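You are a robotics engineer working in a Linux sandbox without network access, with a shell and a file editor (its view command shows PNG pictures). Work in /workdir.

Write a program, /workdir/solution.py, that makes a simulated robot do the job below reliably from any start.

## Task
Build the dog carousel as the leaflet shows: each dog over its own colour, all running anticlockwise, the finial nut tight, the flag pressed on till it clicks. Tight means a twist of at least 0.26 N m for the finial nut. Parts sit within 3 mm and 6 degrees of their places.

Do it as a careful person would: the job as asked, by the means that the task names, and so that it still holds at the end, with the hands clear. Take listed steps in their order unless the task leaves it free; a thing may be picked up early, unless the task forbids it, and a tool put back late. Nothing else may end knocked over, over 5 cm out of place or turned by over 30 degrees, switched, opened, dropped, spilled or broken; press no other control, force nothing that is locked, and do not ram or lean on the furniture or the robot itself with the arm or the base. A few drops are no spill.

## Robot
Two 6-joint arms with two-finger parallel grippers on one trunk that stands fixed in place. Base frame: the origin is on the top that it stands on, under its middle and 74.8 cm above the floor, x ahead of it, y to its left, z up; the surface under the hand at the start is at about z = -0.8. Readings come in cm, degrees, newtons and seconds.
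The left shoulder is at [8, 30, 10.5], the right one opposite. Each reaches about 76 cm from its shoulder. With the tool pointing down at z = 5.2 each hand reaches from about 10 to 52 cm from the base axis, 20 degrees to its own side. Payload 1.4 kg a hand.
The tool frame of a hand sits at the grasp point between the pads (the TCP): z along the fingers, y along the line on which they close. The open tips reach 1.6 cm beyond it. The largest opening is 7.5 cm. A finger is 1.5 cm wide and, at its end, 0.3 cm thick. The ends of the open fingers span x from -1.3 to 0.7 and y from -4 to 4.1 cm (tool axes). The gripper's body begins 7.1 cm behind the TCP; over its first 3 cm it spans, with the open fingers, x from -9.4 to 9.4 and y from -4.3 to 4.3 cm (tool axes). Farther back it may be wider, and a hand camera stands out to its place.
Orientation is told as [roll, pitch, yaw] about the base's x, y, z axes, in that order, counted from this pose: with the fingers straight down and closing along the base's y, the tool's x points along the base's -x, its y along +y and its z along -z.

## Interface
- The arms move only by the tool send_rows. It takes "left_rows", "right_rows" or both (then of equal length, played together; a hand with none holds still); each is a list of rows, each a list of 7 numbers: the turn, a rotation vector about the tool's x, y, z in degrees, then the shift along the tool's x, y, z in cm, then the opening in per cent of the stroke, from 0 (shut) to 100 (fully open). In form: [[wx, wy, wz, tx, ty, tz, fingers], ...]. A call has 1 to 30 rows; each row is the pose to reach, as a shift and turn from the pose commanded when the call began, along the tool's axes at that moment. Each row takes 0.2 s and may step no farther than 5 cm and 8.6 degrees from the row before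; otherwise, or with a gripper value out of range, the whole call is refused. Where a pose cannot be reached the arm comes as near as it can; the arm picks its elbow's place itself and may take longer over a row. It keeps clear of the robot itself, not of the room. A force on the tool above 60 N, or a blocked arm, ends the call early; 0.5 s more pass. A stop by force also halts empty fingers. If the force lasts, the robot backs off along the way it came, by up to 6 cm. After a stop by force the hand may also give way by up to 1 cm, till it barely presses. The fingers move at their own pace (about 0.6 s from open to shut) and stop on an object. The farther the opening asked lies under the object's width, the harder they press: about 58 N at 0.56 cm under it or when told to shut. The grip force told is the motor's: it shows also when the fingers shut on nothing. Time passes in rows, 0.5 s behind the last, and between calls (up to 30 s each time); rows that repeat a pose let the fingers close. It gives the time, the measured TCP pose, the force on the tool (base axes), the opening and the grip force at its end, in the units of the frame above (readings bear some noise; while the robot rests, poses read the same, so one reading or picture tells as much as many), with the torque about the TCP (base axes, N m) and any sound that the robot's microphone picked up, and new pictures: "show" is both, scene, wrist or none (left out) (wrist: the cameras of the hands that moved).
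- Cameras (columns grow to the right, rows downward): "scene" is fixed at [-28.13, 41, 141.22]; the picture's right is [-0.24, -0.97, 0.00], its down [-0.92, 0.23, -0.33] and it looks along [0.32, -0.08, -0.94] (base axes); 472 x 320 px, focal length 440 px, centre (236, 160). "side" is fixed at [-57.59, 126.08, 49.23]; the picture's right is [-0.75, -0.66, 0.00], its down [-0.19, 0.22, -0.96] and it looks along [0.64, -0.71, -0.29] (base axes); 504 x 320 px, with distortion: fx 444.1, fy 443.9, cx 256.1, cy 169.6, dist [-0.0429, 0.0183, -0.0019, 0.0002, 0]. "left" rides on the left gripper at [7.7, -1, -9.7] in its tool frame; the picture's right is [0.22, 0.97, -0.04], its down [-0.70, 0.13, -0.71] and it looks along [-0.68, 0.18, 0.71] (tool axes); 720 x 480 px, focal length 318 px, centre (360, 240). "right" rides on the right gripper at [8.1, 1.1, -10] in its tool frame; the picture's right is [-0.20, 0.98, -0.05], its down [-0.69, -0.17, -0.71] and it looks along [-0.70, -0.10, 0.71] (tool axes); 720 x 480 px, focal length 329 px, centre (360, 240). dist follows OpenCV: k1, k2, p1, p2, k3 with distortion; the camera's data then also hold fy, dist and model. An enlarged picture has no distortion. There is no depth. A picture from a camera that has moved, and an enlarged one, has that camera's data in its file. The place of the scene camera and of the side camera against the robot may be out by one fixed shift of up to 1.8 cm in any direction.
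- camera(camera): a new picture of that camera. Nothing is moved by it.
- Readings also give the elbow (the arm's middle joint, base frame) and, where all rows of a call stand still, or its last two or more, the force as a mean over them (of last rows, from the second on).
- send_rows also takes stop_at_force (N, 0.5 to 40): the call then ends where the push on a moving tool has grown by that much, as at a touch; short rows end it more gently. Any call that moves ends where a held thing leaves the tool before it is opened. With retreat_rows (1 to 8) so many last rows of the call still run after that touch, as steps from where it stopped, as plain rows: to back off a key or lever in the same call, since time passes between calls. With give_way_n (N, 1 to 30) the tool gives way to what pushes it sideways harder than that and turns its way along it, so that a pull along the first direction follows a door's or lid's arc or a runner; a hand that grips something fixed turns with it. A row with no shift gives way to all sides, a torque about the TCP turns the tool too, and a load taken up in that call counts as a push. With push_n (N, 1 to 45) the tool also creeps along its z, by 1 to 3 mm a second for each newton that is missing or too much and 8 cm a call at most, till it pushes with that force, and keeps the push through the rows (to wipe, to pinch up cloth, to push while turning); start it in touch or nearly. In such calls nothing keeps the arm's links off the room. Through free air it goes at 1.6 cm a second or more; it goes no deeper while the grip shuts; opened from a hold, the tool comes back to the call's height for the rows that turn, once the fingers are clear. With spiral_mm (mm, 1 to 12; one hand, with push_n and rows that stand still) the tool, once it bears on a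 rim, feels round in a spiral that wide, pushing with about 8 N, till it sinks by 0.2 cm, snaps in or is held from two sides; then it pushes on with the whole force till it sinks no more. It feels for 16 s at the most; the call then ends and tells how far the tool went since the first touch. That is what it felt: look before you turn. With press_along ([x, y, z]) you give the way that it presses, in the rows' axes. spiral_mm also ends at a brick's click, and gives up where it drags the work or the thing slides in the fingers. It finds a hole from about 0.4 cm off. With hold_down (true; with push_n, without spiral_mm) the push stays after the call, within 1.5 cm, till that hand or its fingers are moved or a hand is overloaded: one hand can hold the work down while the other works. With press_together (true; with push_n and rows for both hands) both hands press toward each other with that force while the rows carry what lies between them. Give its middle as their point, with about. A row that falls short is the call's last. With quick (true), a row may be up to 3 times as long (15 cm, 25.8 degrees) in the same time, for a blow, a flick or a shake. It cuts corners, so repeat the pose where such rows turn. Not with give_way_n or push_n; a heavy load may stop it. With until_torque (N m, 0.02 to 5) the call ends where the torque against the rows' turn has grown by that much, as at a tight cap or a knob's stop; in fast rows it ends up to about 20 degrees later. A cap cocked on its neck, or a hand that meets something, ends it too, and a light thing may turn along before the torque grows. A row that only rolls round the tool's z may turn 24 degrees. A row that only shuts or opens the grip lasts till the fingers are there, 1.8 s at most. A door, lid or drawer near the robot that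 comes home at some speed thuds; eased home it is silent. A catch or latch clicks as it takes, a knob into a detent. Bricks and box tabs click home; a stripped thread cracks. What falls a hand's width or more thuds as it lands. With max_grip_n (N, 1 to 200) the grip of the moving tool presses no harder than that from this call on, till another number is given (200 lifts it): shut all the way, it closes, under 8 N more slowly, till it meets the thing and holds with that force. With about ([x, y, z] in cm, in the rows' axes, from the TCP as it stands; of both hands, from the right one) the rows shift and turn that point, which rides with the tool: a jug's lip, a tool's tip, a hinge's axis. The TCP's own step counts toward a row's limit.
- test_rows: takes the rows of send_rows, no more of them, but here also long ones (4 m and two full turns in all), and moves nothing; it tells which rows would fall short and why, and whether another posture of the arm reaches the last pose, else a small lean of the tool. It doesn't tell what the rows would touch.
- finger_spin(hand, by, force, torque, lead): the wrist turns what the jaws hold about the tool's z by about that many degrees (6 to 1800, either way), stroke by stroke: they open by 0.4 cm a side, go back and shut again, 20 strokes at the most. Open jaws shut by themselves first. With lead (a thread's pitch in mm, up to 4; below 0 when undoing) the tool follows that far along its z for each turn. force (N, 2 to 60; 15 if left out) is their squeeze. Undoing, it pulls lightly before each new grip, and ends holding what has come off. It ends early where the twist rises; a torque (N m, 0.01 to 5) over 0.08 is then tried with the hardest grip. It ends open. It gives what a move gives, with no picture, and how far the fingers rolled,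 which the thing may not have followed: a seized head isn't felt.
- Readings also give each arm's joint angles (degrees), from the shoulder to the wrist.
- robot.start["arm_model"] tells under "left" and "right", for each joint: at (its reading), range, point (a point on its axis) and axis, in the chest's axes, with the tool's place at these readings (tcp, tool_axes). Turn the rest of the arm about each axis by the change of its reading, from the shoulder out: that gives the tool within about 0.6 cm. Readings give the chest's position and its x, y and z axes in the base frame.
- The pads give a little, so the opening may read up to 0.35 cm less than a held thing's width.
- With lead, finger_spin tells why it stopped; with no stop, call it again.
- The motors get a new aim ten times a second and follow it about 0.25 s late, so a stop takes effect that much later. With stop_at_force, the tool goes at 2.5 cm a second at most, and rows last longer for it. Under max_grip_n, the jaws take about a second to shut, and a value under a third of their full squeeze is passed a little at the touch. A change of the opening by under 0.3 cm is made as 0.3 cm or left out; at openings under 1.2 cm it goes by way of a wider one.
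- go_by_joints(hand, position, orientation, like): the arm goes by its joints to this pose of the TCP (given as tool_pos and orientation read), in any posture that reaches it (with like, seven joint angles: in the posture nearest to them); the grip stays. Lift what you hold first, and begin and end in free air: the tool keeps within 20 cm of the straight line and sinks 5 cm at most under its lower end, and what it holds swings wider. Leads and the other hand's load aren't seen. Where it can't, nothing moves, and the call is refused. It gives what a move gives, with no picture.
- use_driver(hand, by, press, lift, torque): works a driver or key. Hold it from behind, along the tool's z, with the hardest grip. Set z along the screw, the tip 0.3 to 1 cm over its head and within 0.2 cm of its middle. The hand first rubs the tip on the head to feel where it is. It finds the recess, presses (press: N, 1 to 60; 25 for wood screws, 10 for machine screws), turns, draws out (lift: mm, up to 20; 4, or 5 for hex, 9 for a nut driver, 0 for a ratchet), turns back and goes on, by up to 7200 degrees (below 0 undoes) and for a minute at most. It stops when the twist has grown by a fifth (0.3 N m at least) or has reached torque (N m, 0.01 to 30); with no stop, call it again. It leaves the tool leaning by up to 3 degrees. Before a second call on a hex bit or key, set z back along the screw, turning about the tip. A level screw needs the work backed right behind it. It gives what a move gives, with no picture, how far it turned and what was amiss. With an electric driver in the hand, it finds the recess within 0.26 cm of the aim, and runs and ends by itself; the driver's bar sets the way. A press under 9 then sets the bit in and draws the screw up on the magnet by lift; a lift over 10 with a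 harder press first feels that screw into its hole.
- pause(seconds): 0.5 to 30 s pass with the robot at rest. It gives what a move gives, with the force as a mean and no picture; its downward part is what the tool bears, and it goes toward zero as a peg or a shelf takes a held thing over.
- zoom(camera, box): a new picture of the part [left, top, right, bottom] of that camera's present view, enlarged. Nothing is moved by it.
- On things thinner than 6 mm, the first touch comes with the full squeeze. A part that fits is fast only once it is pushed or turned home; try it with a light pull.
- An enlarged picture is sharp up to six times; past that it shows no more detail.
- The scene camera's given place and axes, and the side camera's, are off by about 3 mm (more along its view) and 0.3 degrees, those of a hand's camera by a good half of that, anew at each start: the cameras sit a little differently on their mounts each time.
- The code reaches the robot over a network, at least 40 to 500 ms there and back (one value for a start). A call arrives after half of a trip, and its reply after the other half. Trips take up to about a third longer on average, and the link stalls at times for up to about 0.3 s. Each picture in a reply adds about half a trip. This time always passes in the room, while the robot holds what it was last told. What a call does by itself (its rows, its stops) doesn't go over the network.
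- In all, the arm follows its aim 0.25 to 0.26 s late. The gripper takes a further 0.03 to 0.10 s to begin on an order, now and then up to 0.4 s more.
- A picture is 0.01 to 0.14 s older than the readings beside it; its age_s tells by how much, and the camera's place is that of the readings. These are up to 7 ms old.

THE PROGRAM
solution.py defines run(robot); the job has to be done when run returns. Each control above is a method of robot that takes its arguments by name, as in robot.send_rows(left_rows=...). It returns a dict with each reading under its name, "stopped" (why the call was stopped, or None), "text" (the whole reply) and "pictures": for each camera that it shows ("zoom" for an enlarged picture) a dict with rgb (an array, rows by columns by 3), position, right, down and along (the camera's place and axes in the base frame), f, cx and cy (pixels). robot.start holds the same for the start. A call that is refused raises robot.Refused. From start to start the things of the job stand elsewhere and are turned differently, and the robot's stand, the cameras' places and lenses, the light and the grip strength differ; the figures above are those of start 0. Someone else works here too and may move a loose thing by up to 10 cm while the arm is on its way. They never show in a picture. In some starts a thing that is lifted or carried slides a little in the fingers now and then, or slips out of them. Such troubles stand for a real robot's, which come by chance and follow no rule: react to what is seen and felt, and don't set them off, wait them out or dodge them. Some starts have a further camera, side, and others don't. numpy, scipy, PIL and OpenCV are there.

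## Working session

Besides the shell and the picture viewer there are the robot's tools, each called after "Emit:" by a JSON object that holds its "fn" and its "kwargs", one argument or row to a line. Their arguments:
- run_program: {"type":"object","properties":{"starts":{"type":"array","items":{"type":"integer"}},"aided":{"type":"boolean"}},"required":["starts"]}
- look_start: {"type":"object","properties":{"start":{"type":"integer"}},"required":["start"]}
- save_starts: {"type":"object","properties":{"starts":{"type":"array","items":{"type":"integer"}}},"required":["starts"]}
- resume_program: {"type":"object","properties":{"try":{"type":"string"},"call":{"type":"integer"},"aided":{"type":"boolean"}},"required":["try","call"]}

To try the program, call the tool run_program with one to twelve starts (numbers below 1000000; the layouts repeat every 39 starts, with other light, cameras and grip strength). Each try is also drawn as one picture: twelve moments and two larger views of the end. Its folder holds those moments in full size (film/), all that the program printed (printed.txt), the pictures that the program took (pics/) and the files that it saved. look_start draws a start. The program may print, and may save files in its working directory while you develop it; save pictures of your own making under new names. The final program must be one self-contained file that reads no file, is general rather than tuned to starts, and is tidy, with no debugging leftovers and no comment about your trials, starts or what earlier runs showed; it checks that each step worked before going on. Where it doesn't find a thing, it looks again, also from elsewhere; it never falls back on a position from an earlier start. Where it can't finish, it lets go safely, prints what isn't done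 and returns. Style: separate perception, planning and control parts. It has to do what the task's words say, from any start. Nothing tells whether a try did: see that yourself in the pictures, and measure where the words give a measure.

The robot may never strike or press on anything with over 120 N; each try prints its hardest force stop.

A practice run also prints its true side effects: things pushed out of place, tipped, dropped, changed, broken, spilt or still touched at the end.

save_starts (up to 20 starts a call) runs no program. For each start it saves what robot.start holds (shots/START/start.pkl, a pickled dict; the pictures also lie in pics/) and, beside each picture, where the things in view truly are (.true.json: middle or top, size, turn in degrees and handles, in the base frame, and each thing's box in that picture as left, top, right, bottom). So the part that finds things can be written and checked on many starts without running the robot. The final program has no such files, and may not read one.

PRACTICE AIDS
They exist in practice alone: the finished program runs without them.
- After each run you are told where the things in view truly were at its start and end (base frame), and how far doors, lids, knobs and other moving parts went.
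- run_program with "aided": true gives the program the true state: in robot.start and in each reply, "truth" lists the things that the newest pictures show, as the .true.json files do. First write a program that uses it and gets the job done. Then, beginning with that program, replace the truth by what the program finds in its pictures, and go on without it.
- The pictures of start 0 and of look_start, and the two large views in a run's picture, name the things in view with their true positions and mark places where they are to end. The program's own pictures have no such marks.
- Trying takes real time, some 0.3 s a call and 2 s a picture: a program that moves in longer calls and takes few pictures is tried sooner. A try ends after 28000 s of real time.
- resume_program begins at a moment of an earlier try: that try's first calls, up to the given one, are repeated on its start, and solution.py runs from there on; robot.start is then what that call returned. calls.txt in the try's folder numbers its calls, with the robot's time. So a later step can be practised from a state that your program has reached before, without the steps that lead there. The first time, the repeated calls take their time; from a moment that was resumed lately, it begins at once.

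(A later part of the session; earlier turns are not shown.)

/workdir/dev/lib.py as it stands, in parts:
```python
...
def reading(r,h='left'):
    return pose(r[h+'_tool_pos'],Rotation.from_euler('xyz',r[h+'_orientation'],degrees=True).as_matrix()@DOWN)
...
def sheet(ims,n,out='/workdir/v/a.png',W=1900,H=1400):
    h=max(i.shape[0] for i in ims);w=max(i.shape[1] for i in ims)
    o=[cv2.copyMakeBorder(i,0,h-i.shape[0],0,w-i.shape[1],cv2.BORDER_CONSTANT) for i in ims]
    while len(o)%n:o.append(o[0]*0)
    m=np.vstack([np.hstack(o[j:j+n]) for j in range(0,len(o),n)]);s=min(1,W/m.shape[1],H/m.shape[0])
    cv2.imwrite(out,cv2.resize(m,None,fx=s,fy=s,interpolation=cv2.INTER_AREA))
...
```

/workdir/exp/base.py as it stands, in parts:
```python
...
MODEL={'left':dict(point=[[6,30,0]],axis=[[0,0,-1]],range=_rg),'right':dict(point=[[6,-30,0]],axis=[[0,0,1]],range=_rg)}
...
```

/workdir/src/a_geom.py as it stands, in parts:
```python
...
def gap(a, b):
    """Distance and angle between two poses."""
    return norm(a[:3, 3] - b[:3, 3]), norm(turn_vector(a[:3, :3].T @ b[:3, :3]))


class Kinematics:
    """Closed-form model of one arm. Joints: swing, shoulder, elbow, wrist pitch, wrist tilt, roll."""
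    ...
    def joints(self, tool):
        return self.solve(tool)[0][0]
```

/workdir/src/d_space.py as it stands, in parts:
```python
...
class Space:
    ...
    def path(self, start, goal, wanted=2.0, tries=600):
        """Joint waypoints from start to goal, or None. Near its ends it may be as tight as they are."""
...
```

Emit:
{"fn": "run_program", "kwargs": {
  "starts": [1,3,6,9,11,31],
  "aided": true
}}

```text
start 1: the program ran to its end; ended at 196 s after 171 calls; force stops 0; side effects: none; picture: runs/013_start1/film.png
truly, at the start (base frame, cm): carousel deck middle [32.3, 48.5, 9.0], turned -98.0 degrees; column foot middle [10.2, 64.8, 0.3], turned 146.0 degrees; carousel column middle [26.4, 74.4, 4.4], turned 21.0 degrees; carousel ceiling middle [38.0, 67.9, 1.3], turned -95.0 degrees; striped carousel roof middle [37.8, 27.1, 2.1], turned -123.0 degrees; carousel pole middle [16.7, 68.9, 5.9], turned 147.0 degrees; red card dog middle [20.1, 32.5, 1.2], turned 167.0 degrees; carousel pole middle [16.3, 65.4, 5.9], turned -154.0 degrees; orange card dog middle [4.8, 51.7, 1.2], turned 130.0 degrees; carousel pole middle [16.0, 61.8, 5.9], turned -107.0 degrees; yellow card dog middle [19.4, 41.5, 1.2], turned 102.0 degrees; carousel pole middle [20.3, 68.6, 5.9], turned -31.0 degrees; green card dog middle [13.0, 14.6, 1.2], turned -133.0 degrees; carousel pole middle [19.9, 65.0, 5.9], turned -45.0 degrees; blue card dog middle [14.3, 52.4, 1.2], turned 106.0 degrees; carousel pole middle [19.6, 61.4, 5.9], turned 123.0 degrees
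truly, at the end (base frame, cm): carousel deck middle [32.3, 48.5, 9.0], turned -98.0 degrees; column foot middle [10.2, 64.8, 0.3], turned 146.0 degrees; carousel column middle [26.4, 74.4, 4.4], turned 21.0 degrees; carousel ceiling middle [38.0, 67.9, 1.3], turned -95.0 degrees; striped carousel roof middle [37.8, 27.1, 2.1], turned -123.0 degrees; carousel pole middle [16.7, 68.9, 5.9], turned 147.0 degrees; red card dog middle [20.1, 32.5, 1.2], turned 167.0 degrees; carousel pole middle [16.3, 65.4, 5.9], turned -154.0 degrees; orange card dog middle [4.8, 51.7, 1.2], turned 130.0 degrees; carousel pole middle [16.0, 61.8, 5.9], turned -107.0 degrees; yellow card dog middle [19.4, 41.5, 1.2], turned 102.0 degrees; carousel pole middle [20.3, 68.6, 5.9], turned -31.0 degrees; green card dog middle [13.0, 14.6, 1.2], turned -133.0 degrees; carousel pole middle [19.9, 65.0, 5.9], turned -45.0 degrees; blue card dog middle [14.3, 52.4, 1.2], turned 106.0 degrees; carousel pole middle [19.6, 61.4, 5.9], turned 123.0 degrees
travel STOP stopped in row 7 (right hand): the arm was blocked; the commanded pose is now the measured one
wall 138.24289345741272

start 3: the program ran to its end; ended at 206 s after 173 calls; force stops 0; side effects: type reglet is still touched; picture: runs/013_start3/film.png
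truly, at the start (base frame, cm): carousel deck middle [40.9, 51.7, 9.0], turned -114.0 degrees; column foot middle [20.3, 54.2, 0.1], turned -52.0 degrees; carousel column middle [8.1, 60.7, 4.3], turned -130.0 degrees; carousel ceiling middle [52.1, 73.1, 1.1], turned 10.0 degrees; striped carousel roof middle [49.0, 27.4, 2.0], turned -95.0 degrees; carousel pole middle [37.5, 72.9, 5.8], turned 15.0 degrees; red card dog middle [22.3, 45.4, 1.0], turned 10.0 degrees; carousel pole middle [37.5, 69.2, 5.8], turned 158.0 degrees; orange card dog middle [28.8, 26.8, 1.0], turned 113.0 degrees; carousel pole middle [37.5, 65.5, 5.8], turned 178.0 degrees; yellow card dog middle [51.5, 44.0, 1.0], turned -63.0 degrees; carousel pole middle [41.2, 72.9, 5.8], turned 8.0 degrees; green card dog middle [40.1, 34.6, 1.0], turned 91.0 degrees; carousel pole middle [41.2, 69.2, 5.8], turned 151.0 degrees; blue card dog middle [34.4, 31.0, 1.0], turned 101.0 degrees; carousel pole middle [41.2, 65.5, 5.8], turned -110.0 degrees
truly, at the end (base frame, cm): carousel deck middle [40.9, 51.7, 9.0], turned -114.0 degrees; column foot middle [20.3, 54.2, 0.1], turned -52.0 degrees; carousel column middle [8.1, 60.7, 4.3], turned -130.0 degrees; carousel ceiling middle [52.1, 73.1, 1.1], turned 10.0 degrees; striped carousel roof middle [49.0, 27.4, 2.0], turned -95.0 degrees; carousel pole middle [37.5, 72.9, 5.8], turned 15.0 degrees; red card dog middle [22.3, 45.4, 1.0], turned 10.0 degrees; carousel pole middle [37.5, 69.2, 5.8], turned 158.0 degrees; orange card dog middle [28.8, 26.8, 1.0], turned 113.0 degrees; carousel pole middle [37.5, 65.5, 5.8], turned 178.0 degrees; yellow card dog middle [51.5, 44.0, 1.0], turned -63.0 degrees; carousel pole middle [41.2, 72.9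, 5.8], turned 8.0 degrees; green card dog middle [40.1, 34.6, 1.0], turned 91.0 degrees; carousel pole middle [41.2, 69.2, 5.8], turned 151.0 degrees; blue card dog middle [34.4, 31.0, 1.0], turned 101.0 degrees; carousel pole middle [41.2, 65.5, 5.8], turned -110.0 degrees
travel STOP stopped in row 7 (right hand): the arm was blocked (forearm on something outside); the commanded pose is now the measured one
wall 160.5327754020691

start 6: the program ran to its end; ended at 210 s after 168 calls; force stops 0; side effects: none; picture: runs/013_start6/film.png
truly, at the start (base frame, cm): carousel deck middle [31.4, 7.9, 8.8], turned 33.0 degrees; column foot middle [8.4, 10.5, -0.3], turned 79.0 degrees; carousel column middle [17.5, 14.5, 4.0], turned 129.0 degrees; carousel ceiling middle [39.1, 28.1, 0.8], turned -6.0 degrees; striped carousel roof middle [39.5, -13.6, 1.6], turned -97.0 degrees; carousel pole middle [21.3, 31.9, 5.5], turned -168.0 degrees; red card dog middle [15.6, 0.8, 0.6], turned -131.0 degrees; carousel pole middle [22.3, 28.2, 5.5], turned 143.0 degrees; orange card dog middle [44.8, -2.5, 0.6], turned -157.0 degrees; carousel pole middle [23.2, 24.5, 5.5], turned -134.0 degrees; yellow card dog middle [25.6, -10.2, 0.6], turned -170.0 degrees; carousel pole middle [25.0, 32.8, 5.5], turned -40.0 degrees; green card dog middle [29.9, 19.4, 0.6], turned 69.0 degrees; carousel pole middle [25.9, 29.2, 5.5], turned -41.0 degrees; blue card dog middle [11.5, -10.1, 0.6], turned 134.0 degrees; carousel pole middle [26.9, 25.5, 5.5], turned 137.0 degrees
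truly, at the end (base frame, cm): carousel deck middle [31.4, 7.9, 8.8], turned 33.0 degrees; column foot middle [8.4, 10.5, -0.3], turned 79.0 degrees; carousel column middle [17.5, 14.5, 4.0], turned 129.0 degrees; carousel ceiling middle [39.1, 28.1, 0.8], turned -6.0 degrees; striped carousel roof middle [39.5, -13.6, 1.6], turned -97.0 degrees; carousel pole middle [21.3, 31.9, 5.5], turned -168.0 degrees; red card dog middle [15.6, 0.8, 0.6], turned -131.0 degrees; carousel pole middle [22.3, 28.2, 5.5], turned 143.0 degrees; orange card dog middle [44.8, -2.5, 0.6], turned -157.0 degrees; carousel pole middle [23.2, 24.5, 5.5], turned -134.0 degrees; yellow card dog middle [25.6, -10.2, 0.6], turned -170.0 degrees; carousel pole middle [25.0, 32.8, 5.5], turned -40.0 degrees; green card dog middle [29.9, 19.4, 0.6], turned 69.0 degrees; carousel pole middle [25.9, 29.2, 5.5], turned -41.0 degrees; blue card dog middle [11.5, -10.1, 0.6], turned 134.0 degrees; carousel pole middle [26.9, 25.5, 5.5], turned 137.0 degrees
no path
wall 147.86127281188965

start 9: the program ran to its end; ended at 223 s after 171 calls; force stops 1, the hardest at 61 N; side effects: type reglet was pushed out of place; picture: runs/013_start9/film.png
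truly, at the start (base frame, cm): carousel deck middle [34.0, 29.5, 8.1], turned 77.0 degrees; column foot middle [31.7, 44.0, -0.4], turned 139.0 degrees; carousel column middle [35.5, 62.2, 3.6], turned 11.0 degrees; carousel ceiling middle [45.1, 48.5, 0.6], turned -83.0 degrees; striped carousel roof middle [44.5, 6.2, 1.4], turned -82.0 degrees; carousel pole middle [21.2, 52.8, 5.0], turned -25.0 degrees; red card dog middle [16.2, 23.0, 0.5], turned 156.0 degrees; carousel pole middle [22.6, 49.5, 5.0], turned -102.0 degrees; orange card dog middle [20.0, 36.3, 0.5], turned 73.0 degrees; carousel pole middle [23.9, 46.3, 5.0], turned 18.0 degrees; yellow card dog middle [26.0, 7.9, 0.5], turned -100.0 degrees; carousel pole middle [24.5, 54.1, 5.0], turned -162.0 degrees; green card dog middle [17.6, 2.0, 0.5], turned -49.0 degrees; carousel pole middle [25.8, 50.9, 5.0], turned -131.0 degrees; blue card dog middle [31.8, 5.5, 0.5], turned 27.0 degrees; carousel pole middle [27.2, 47.6, 5.0], turned 67.0 degrees
truly, at the end (base frame, cm): carousel deck middle [34.0, 29.5, 8.1], turned 77.0 degrees; column foot middle [31.7, 44.0, -0.4], turned 139.0 degrees; carousel column middle [35.5, 62.2, 3.6], turned 11.0 degrees; carousel ceiling middle [45.1, 48.5, 0.6], turned -83.0 degrees; striped carousel roof middle [49.4, 2.8, 1.4], turned -65.0 degrees; carousel pole middle [21.2, 52.8, 5.0], turned -25.0 degrees; red card dog middle [16.2, 23.0, 0.5], turned 156.0 degrees; carousel pole middle [22.6, 49.5, 5.0], turned -102.0 degrees; orange card dog middle [20.0, 36.3, 0.5], turned 73.0 degrees; carousel pole middle [23.9, 46.3, 5.0], turned 18.0 degrees; yellow card dog middle [26.0, 7.9, 0.5], turned -100.0 degrees; carousel pole middle [24.5, 54.1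, 5.0], turned -162.0 degrees; green card dog middle [17.6, 2.0, 0.5], turned -49.0 degrees; carousel pole middle [25.8, 50.9, 5.0], turned -131.0 degrees; blue card dog middle [32.6, 3.8, -0.3], turned 25.0 degrees; carousel pole middle [27.2, 47.6, 5.0], turned 67.0 degrees
travel STOP stopped in row 19 (right hand): the force on the tool passed its limit at 61 N (the readings are from after the stop); the commanded pose is now the measured one
wall 148.8647255897522

start 11: the program ran to its end; ended at 238 s after 170 calls; force stops 0; side effects: none; picture: runs/013_start11/film.png
truly, at the start (base frame, cm): carousel deck middle [30.2, 6.2, 8.7], turned -72.0 degrees; column foot middle [30.6, -7.5, 0.2], turned -102.0 degrees; carousel column middle [41.7, 7.0, 4.2], turned 145.0 degrees; carousel ceiling middle [40.1, 27.5, 1.2], turned -98.0 degrees; striped carousel roof middle [44.7, -12.7, 2.0], turned -80.0 degrees; carousel pole middle [12.4, 16.6, 5.7], turned 31.0 degrees; red card dog middle [23.3, -12.4, 1.1], turned 140.0 degrees; carousel pole middle [12.4, 13.1, 5.7], turned 89.0 degrees; orange card dog middle [24.0, 21.6, 1.1], turned 61.0 degrees; carousel pole middle [12.4, 9.5, 5.7], turned 119.0 degrees; yellow card dog middle [18.9, -4.3, 1.1], turned -1.0 degrees; carousel pole middle [16.0, 16.6, 5.7], turned -92.0 degrees; green card dog middle [45.2, 11.9, 1.1], turned 30.0 degrees; carousel pole middle [16.0, 13.1, 5.7], turned -20.0 degrees; blue card dog middle [25.4, -21.8, 1.1], turned -56.0 degrees; carousel pole middle [16.0, 9.6, 5.7], turned -73.0 degrees
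truly, at the end (base frame, cm): carousel deck middle [30.2, 6.2, 8.7], turned -72.0 degrees; column foot middle [30.6, -7.5, 0.2], turned -102.0 degrees; carousel column middle [41.7, 7.0, 4.2], turned 145.0 degrees; carousel ceiling middle [40.1, 27.5, 1.2], turned -98.0 degrees; striped carousel roof middle [44.7, -12.7, 2.0], turned -80.0 degrees; carousel pole middle [12.4, 16.6, 5.7], turned 31.0 degrees; red card dog middle [23.3, -12.4, 1.1], turned 140.0 degrees; carousel pole middle [12.4, 13.1, 5.7], turned 89.0 degrees; orange card dog middle [24.0, 21.6, 1.1], turned 61.0 degrees; carousel pole middle [12.4, 9.5, 5.7], turned 119.0 degrees; yellow card dog middle [18.9, -4.3, 1.1], turned -1.0 degrees; carousel pole middle [16.0, 16.6, 5.7], turned -92.0 degrees; green card dog middle [45.2, 11.9, 1.1], turned 30.0 degrees; carousel pole middle [16.0, 13.1, 5.7], turned -20.0 degrees; blue card dog middle [25.4, -21.8, 1.1], turned -56.0 degrees; carousel pole middle [16.0, 9.6, 5.7], turned -73.0 degrees
wall 158.98252820968628

start 31: the program ran to its end; ended at 248 s after 168 calls; force stops 0; side effects: none; picture: runs/013_start31/film.png
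truly, at the start (base frame, cm): carousel deck middle [35.8, -0.1, 8.7], turned -105.0 degrees; column foot middle [4.0, 12.6, 0.2], turned 38.0 degrees; carousel column middle [26.5, 20.1, 4.2], turned -148.0 degrees; carousel ceiling middle [47.0, 18.3, 1.2], turned -95.0 degrees; striped carousel roof middle [37.9, -17.9, 2.0], turned -104.0 degrees; carousel pole middle [31.4, 18.0, 5.7], turned 27.0 degrees; red card dog middle [14.6, -27.3, 1.1], turned -76.0 degrees; carousel pole middle [30.6, 14.6, 5.7], turned 129.0 degrees; orange card dog middle [17.9, -12.5, 1.1], turned -108.0 degrees; carousel pole middle [29.9, 11.1, 5.7], turned -66.0 degrees; yellow card dog middle [19.0, 4.8, 1.1], turned -154.0 degrees; carousel pole middle [34.9, 17.2, 5.7], turned 116.0 degrees; green card dog middle [21.1, -5.1, 1.1], turned -136.0 degrees; carousel pole middle [34.1, 13.8, 5.7], turned 59.0 degrees; blue card dog middle [25.0, -15.8, 1.1], turned -177.0 degrees; carousel pole middle [33.3, 10.3, 5.7], turned 155.0 degrees
truly, at the end (base frame, cm): carousel deck middle [35.8, -0.1, 8.7], turned -105.0 degrees; column foot middle [4.0, 12.6, 0.2], turned 38.0 degrees; carousel column middle [26.5, 20.1, 4.2], turned -148.0 degrees; carousel ceiling middle [47.0, 18.3, 1.2], turned -95.0 degrees; striped carousel roof middle [37.9, -17.9, 2.0], turned -104.0 degrees; carousel pole middle [31.4, 18.0, 5.7], turned 27.0 degrees; red card dog middle [14.6, -27.3, 1.1], turned -76.0 degrees; carousel pole middle [30.6, 14.6, 5.7], turned 129.0 degrees; orange card dog middle [17.9, -12.5, 1.1], turned -108.0 degrees; carousel pole middle [29.9, 11.1, 5.7], turned -66.0 degrees; yellow card dog middle [19.0, 4.8, 1.1], turned -154.0 degrees; carousel pole middle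 [34.9, 17.2, 5.7], turned 116.0 degrees; green card dog middle [21.1, -5.1, 1.1], turned -136.0 degrees; carousel pole middle [34.1, 13.8, 5.7], turned 59.0 degrees; blue card dog middle [25.0, -15.8, 1.1], turned -177.0 degrees; carousel pole middle [33.3, 10.3, 5.7], turned 155.0 degrees
no path
wall 164.86215472221375
```

View /workdir/runs/013_start3/film.png

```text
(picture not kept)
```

```bash
cd /workdir && python3 - <<'E'
exec(open('dev/lib.py').read())
ims=[]
for s in [1,3,9,6,11,31]:
    L=pickle.load(open(f'runs/013_start{s}/log.pkl','rb'))
    for i,e in enumerate(L):
        if e['r'].get('stopped'):
            r=e['r'];print(s,r['right_tool_pos'],r['right_orientation'],r['right_joint angles'],r['right_force'])
            ims.append(np.asarray(L[i+1]['r']['pictures']['right']['rgb'])[...,::-1]) if L[i+1]['tag']=='look' else 0
        if e['tag']=='scene': ims.append(cv2.resize(np.asarray(e['r']['pictures']['scene']['rgb'])[...,::-1],(708,480)))
for s in (0,2,3,1,9,11):
    f=f'shots/{s}/pics/000_side.png'
    if os.path.exists(f) and len(ims)<12: ims.append(cv2.resize(cv2.imread(f),(720,457)))
sheet(ims,3)
print(L[0]['r']['text'],L[0]['r'].keys())
E
```

```text
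1 [35.32, -43.84, 15.57] [8.2, -7.2, -26.2] [-29.2, 15.3, 0.0, 79.8, 78.2, 81.5, -3.0] [-0.1, 1.0, 0.5]
3 [36.3, -43.63, 15.79] [12.3, -10.6, -25.1] [-30.1, 14.3, 0.0, 80.8, 75.4, 76.8, -5.0] [-0.5, 2.4, -1.6]
9 [43.78, -12.9, 6.35] [87.0, 1.0, -57.5] [9.7, 33.1, 0.0, 154.4, -94.2, 67.1, 89.8] [2.9, 3.6, -2.7]
time_s: 0.9
left_tool_pos: [39.8, 29.39, 12.83]
left_orientation: [-0.8, 0.3, 0.0]
left_force: [-3.6, 0.1, -2.9]
left_torque: [0.02, -0.07, 0.02]
left_width: 7.5
left_grip_force: 0.1
left_joint angles: [0.6, 25.2, 0.0, 73.0, 82.1, 89.2, 0.6]
left_elbow: [19.19, 29.91, 34.39]
right_tool_pos: [39.84, -29.44, 12.02]
right_orientation: [0.6, 1.3, -0.1]
right_force: [-0.6, -0.2, -0.9]
right_torque: [-0.01, -0.02, -0.01]
right_width: 7.5
right_grip_force: 0.1
right_joint angles: [0.6, 26.1, 0.0, 73.7, 81.4, 89.4, 0.7]
right_elbow: [19.6, -29.9, 34.21]
chest position: [0.01, -0.01, 10.5]
chest axes: [[1.0, 0.0, 0.0], [0.0, 1.0, 0.0], [0.0, 0.0, 1.0]] dict_keys(['stopped', 'text', 'time_s', 'left_tool_pos', 'left_orientation', 'left_force', 'left_torque', 'left_width', 'left_grip_force', 'left_joint angles', 'left_elbow', 'right_tool_pos', 'right_orientation', 'right_force', 'right_torque', 'right_width', 'right_grip_force', 'right_joint angles', 'right_elbow', 'chest position', 'chest axes', 'truth', 'pictures'])
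```

View /workdir/v/a.png

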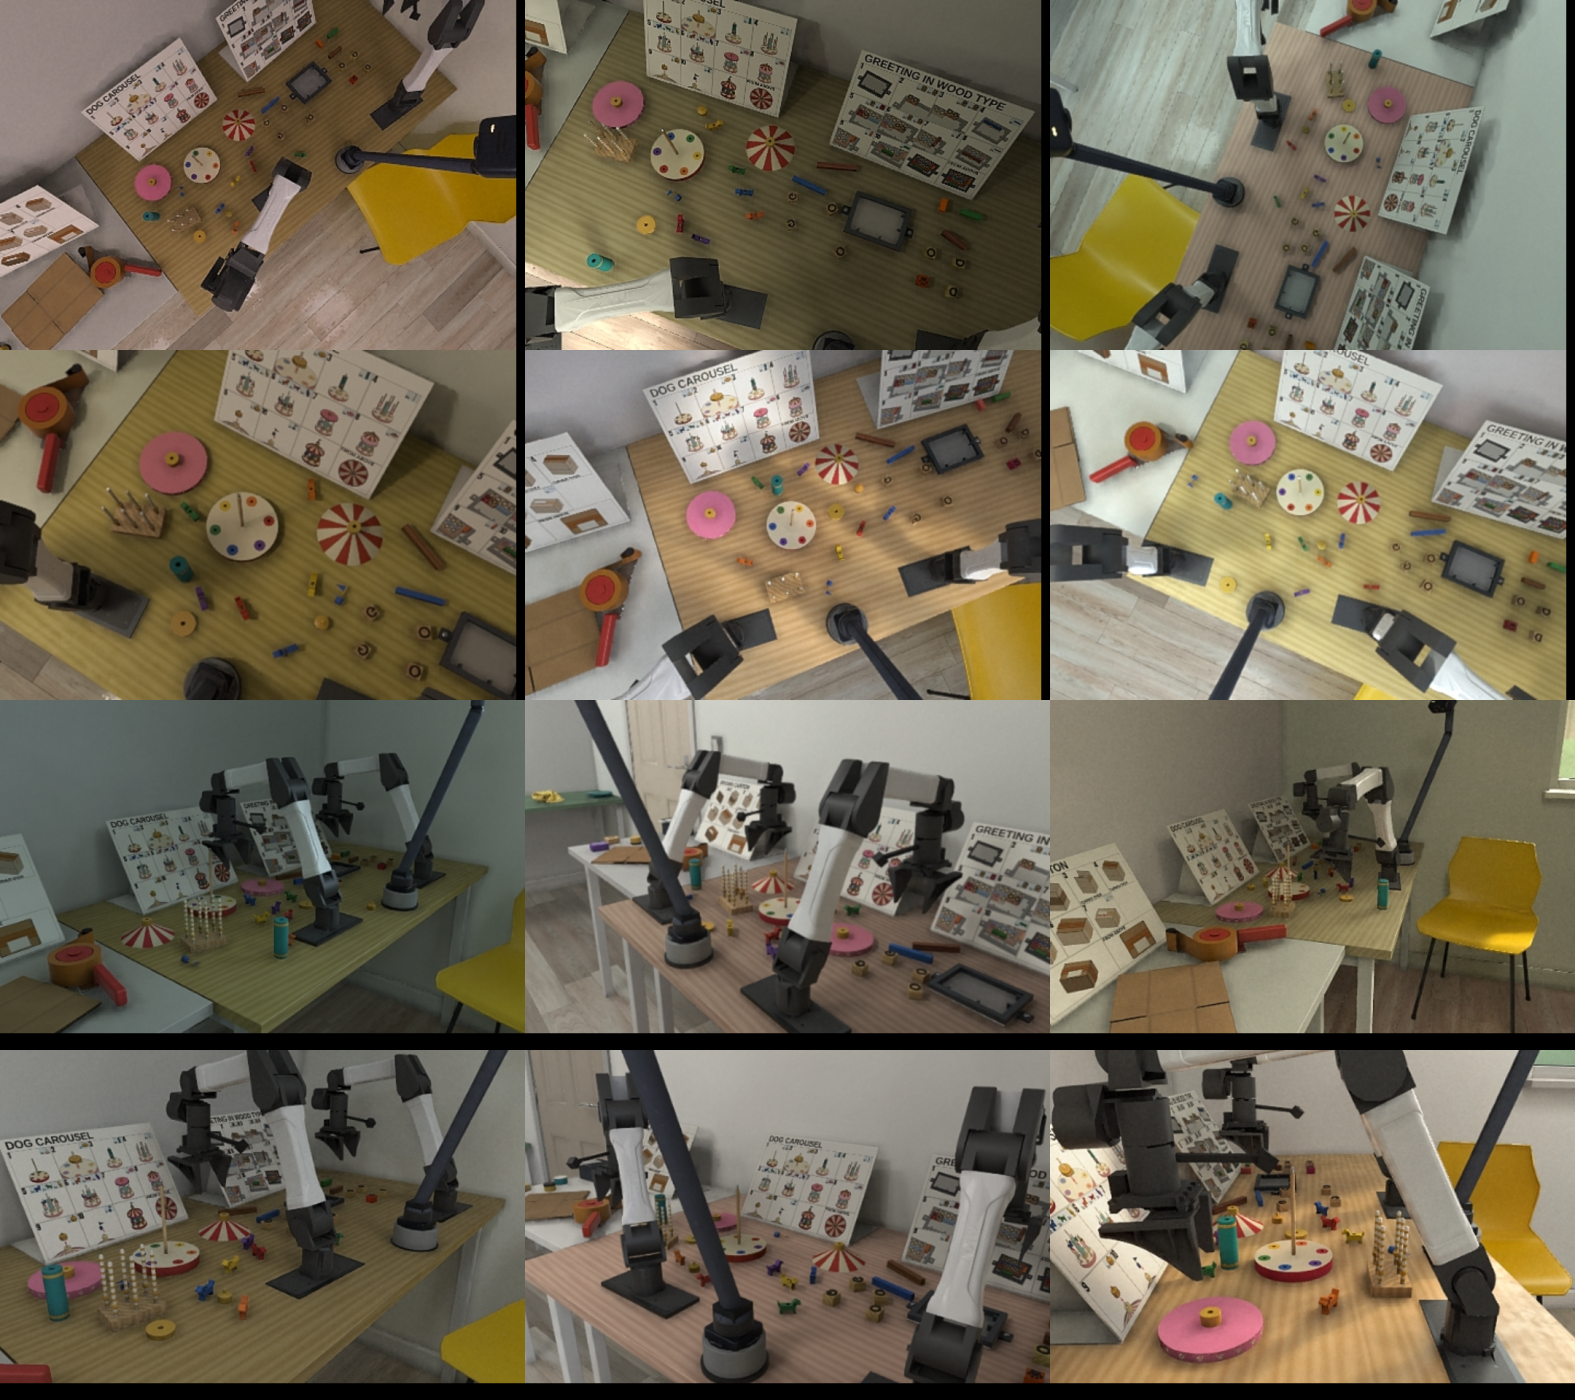

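```bash
cd /workdir; python3 - <<'E'
exec(open('dev/lib.py').read())
for s in [9,6,11,31,1,3]:
    L=pickle.load(open(f'runs/013_start{s}/log.pkl','rb'));n=0
    for i,e in enumerate(L):
        if 'cmd' in e:
            h=e['hand'];r=e['r'];K=Kinematics(MODEL[h]);d=gap(e['cmd'],reading(r,h))
            extra=[l for l in r['text'].split('\n') if not l.startswith(('left_','right_','chest','time_s'))]
            if (d[0]>2 or extra) and n<3: n+=1;print(s,i,h,np.round(d,1),K.joints(e['cmd']),r[h+'_joint angles'],extra)
E
sed -n 140,175p runs/013_start9/calls.txt | cut -c1-160
```

```text
9 1 left [0.3 1. ] [-110.  -10.  100.   60.   90.    0.] [-109.9, -9.2, 0.0, 99.7, 60.2, 90.3, -0.6] ["left joints allow a turn about the tool's z of: [120.0, -120.0]"]
9 3 right [0.4 0.6] [-110.  -10.  100.   60.   90.    0.] [-109.3, -9.8, 0.0, 99.9, 60.4, 90.0, 0.5] ["right joints allow a turn about the tool's z of: [120.0, -120.0]"]
9 25 left [0.6 0.9] [-83.24  -5.65 117.32  50.57  69.83 -31.24] [-83.5, -6.1, 0.0, 116.5, 51.4, 70.3, -30.8] ["left joints allow a turn about the tool's z of: [90.0, -160.0]"]
6 1 left [0.2 0.7] [-110.  -10.  100.   60.   90.    0.] [-109.9, -9.8, 0.0, 100.0, 60.3, 90.3, 0.0] ["left joints allow a turn about the tool's z of: [120.0, -120.0]"]
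6 3 right [0.3 0.9] [-110.  -10.  100.   60.   90.    0.] [-109.7, -9.2, 0.0, 99.6, 60.3, 89.7, 0.0] ["right joints allow a turn about the tool's z of: [120.0, -120.0]"]
6 25 left [0.6 0.8] [-70.56 -21.57 130.09  73.1   66.89 -56.33] [-70.6, -20.5, 0.0, 129.5, 72.1, 67.2, -55.7] ["left joints allow a turn about the tool's z of: [60.0, -170.0]"]
11 1 left [0.3 0.6] [-110.  -10.  100.   60.   90.    0.] [-110.4, -9.5, 0.0, 99.7, 60.4, 89.9, -0.4] ["left joints allow a turn about the tool's z of: [120.0, -120.0]"]
11 3 right [0.3 0.8] [-110.  -10.  100.   60.   90.    0.] [-109.5, -9.2, 0.0, 99.4, 60.5, 90.2, -0.1] ["right joints allow a turn about the tool's z of: [120.0, -120.0]"]
11 25 left [0.7 1.5] [ -1.54  -4.19 108.37  74.47  66.87 -96.7 ] [-2.4, -4.3, 0.0, 107.8, 74.0, 67.4, -96.6] ["left joints allow a turn about the tool's z of: [20.0, -230.0]"]
31 1 left [0.3 0.9] [-110.  -10.  100.   60.   90.    0.] [-109.5, -9.9, 0.0, 99.7, 60.8, 89.9, -0.2] ["left joints allow a turn about the tool's z of: [120.0, -120.0]"]
31 3 right [0.2 0.6] [-110.  -10.  100.   60.   90.    0.] [-109.8, -9.5, 0.0, 100.0, 60.1, 90.0, -0.1] ["right joints allow a turn about the tool's z of: [120.0, -120.0]"]
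31 25 left [0.4 1.4] [-19.32   8.71 114.46  83.16  31.11 -52.47] [-19.6, 8.0, 0.0, 114.0, 82.4, 31.6, -51.6] ["left joints allow a turn about the tool's z of: [60.0, -180.0]"]
1 1 left [0.1 0.7] [-110.  -10.  100.   60.   90.    0.] [-109.8, -9.6, 0.0, 99.4, 60.9, 90.4, 0.1] ["left joints allow a turn about the tool's z of: [120.0, -120.0]"]
1 3 right [42.4 89.1] [-110.  -10.  100.   60.   90.    0.] [-29.2, 15.3, 0.0, 79.8, 78.2, 81.5, -3.0] ["right joints allow a turn about the tool's z of: [120.0, -120.0]", 'the right forearm leant on something, up to 20 N', 'stops so far: 1', 'stopped in row 7 (right hand): the arm was blocked; the commanded pose is now the measured one']
1 25 left [0.6 1. ] [-89.93   1.23 111.49  35.64  86.15 -21.35] [-89.9, 0.9, 0.0, 110.5, 37.4, 86.8, -20.8] ["left joints allow a turn about the tool's z of: [100.0, -140.0]", 'stops so far: 1']
3 1 left [0.3 0.9] [-110.  -10.  100.   60.   90.    0.] [-110.0, -9.8, 0.0, 100.2, 60.2, 90.2, -0.6] ["left joints allow a turn about the tool's z of: [120.0, -120.0]"]
3 3 right [43.3 91.5] [-110.  -10.  100.   60.   90.    0.] [-30.1, 14.3, 0.0, 80.8, 75.4, 76.8, -5.0] ["right joints allow a turn about the tool's z of: [130.0, -120.0]", 'the right forearm leant on something, up to 22 N', 'stops so far: 1', 'stopped in row 7 (right hand): the arm was blocked (forearm on something outside); the commanded pose is now the measured one']
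3 25 left [0.4 1.8] [-110.85    0.89  107.99   67.81   86.35    5.91] [-110.6, 0.5, 0.0, 107.9, 67.4, 87.4, 5.1] ["left joints allow a turn about the tool's z of: [130.0, -120.0]", 'the right forearm leant on something, up to 5 N', 'stops so far: 1']
140 175.3 s send_rows
141 182.2 s send_rows
142 183.1 s send_rows
143 183.2 s camera
144 185.2 s send_rows
145 185.3 s camera
146 188.2 s send_rows
147 188.4 s camera
148 190.3 s send_rows
149 190.4 s camera
150 192.4 s send_rows
151 192.5 s camera
152 194.7 s send_rows
153 194.8 s camera
154 197.2 s send_rows
155 197.3 s camera
156 202.7 s send_rows
157 202.8 s camera
158 206.0 s send_rows
159 206.2 s camera
160 209.3 s send_rows
161 209.4 s camera
162 211.2 s send_rows
163 211.3 s camera
164 212.8 s send_rows
165 213.0 s camera
166 215.8 s send_rows
167 215.9 s camera
168 217.0 s send_rows
169 217.2 s camera
170 221.8 s send_rows
171 223.2 s send_rows
```

```bash
cd /workdir && python3 - <<'E'
exec(open('dev/lib.py').read())
for s in [9,6,11,31,1,3]:
    L=pickle.load(open(f'runs/013_start{s}/log.pkl','rb'));n=0
    for i,e in enumerate(L):
        if 'cmd' in e and not (s in(1,3) and e['hand']=='right'):
            h=e['hand'];r=e['r'];K=Kinematics(MODEL[h]);d=gap(e['cmd'],reading(r,h))
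            extra=[l for l in r['text'].split('\n') if not l.startswith(('left_','right_','chest','time_s','left joints','right joints','stops so','the right fore'))]
            if (d[0]>2 or d[1]>4 or extra) and n<5: n+=1;print(s,i,h,np.round(d,1),K.joints(e['cmd']),r[h+'_joint angles'],extra)
E
```

```text
9 167 right [15.3 44. ] [ 79.83  30.06  80.94  37.26 105.04  77.37] [77.3, 42.7, 0.0, 72.8, 5.1, 117.6, 98.9] ['right hand out of reach, approached as far as the arm can: row 2 (row 2: the arm would meet the other arm; short by 1.1 cm and 4.0 degrees)']
9 169 right [55.6 95.3] [-66.19  -0.76  95.6   54.75  93.47  17.85] [9.7, 33.1, 0.0, 154.4, -94.2, 67.1, 89.8] ['stopped in row 19 (right hand): the force on the tool passed its limit at 61 N (the readings are from after the stop); the commanded pose is now the measured one']
9 170 right [ 67.5 113.6] [-110.  -10.  100.   60.   90.    0.] [9.8, 32.1, 0.0, 154.3, -93.7, 67.4, 89.5] ['right hand out of reach, approached as far as the arm can: row 1 (row 1: joint 4 at its end (1 is at the shoulder); short by 3.1 cm and 3.0 degrees)']
```

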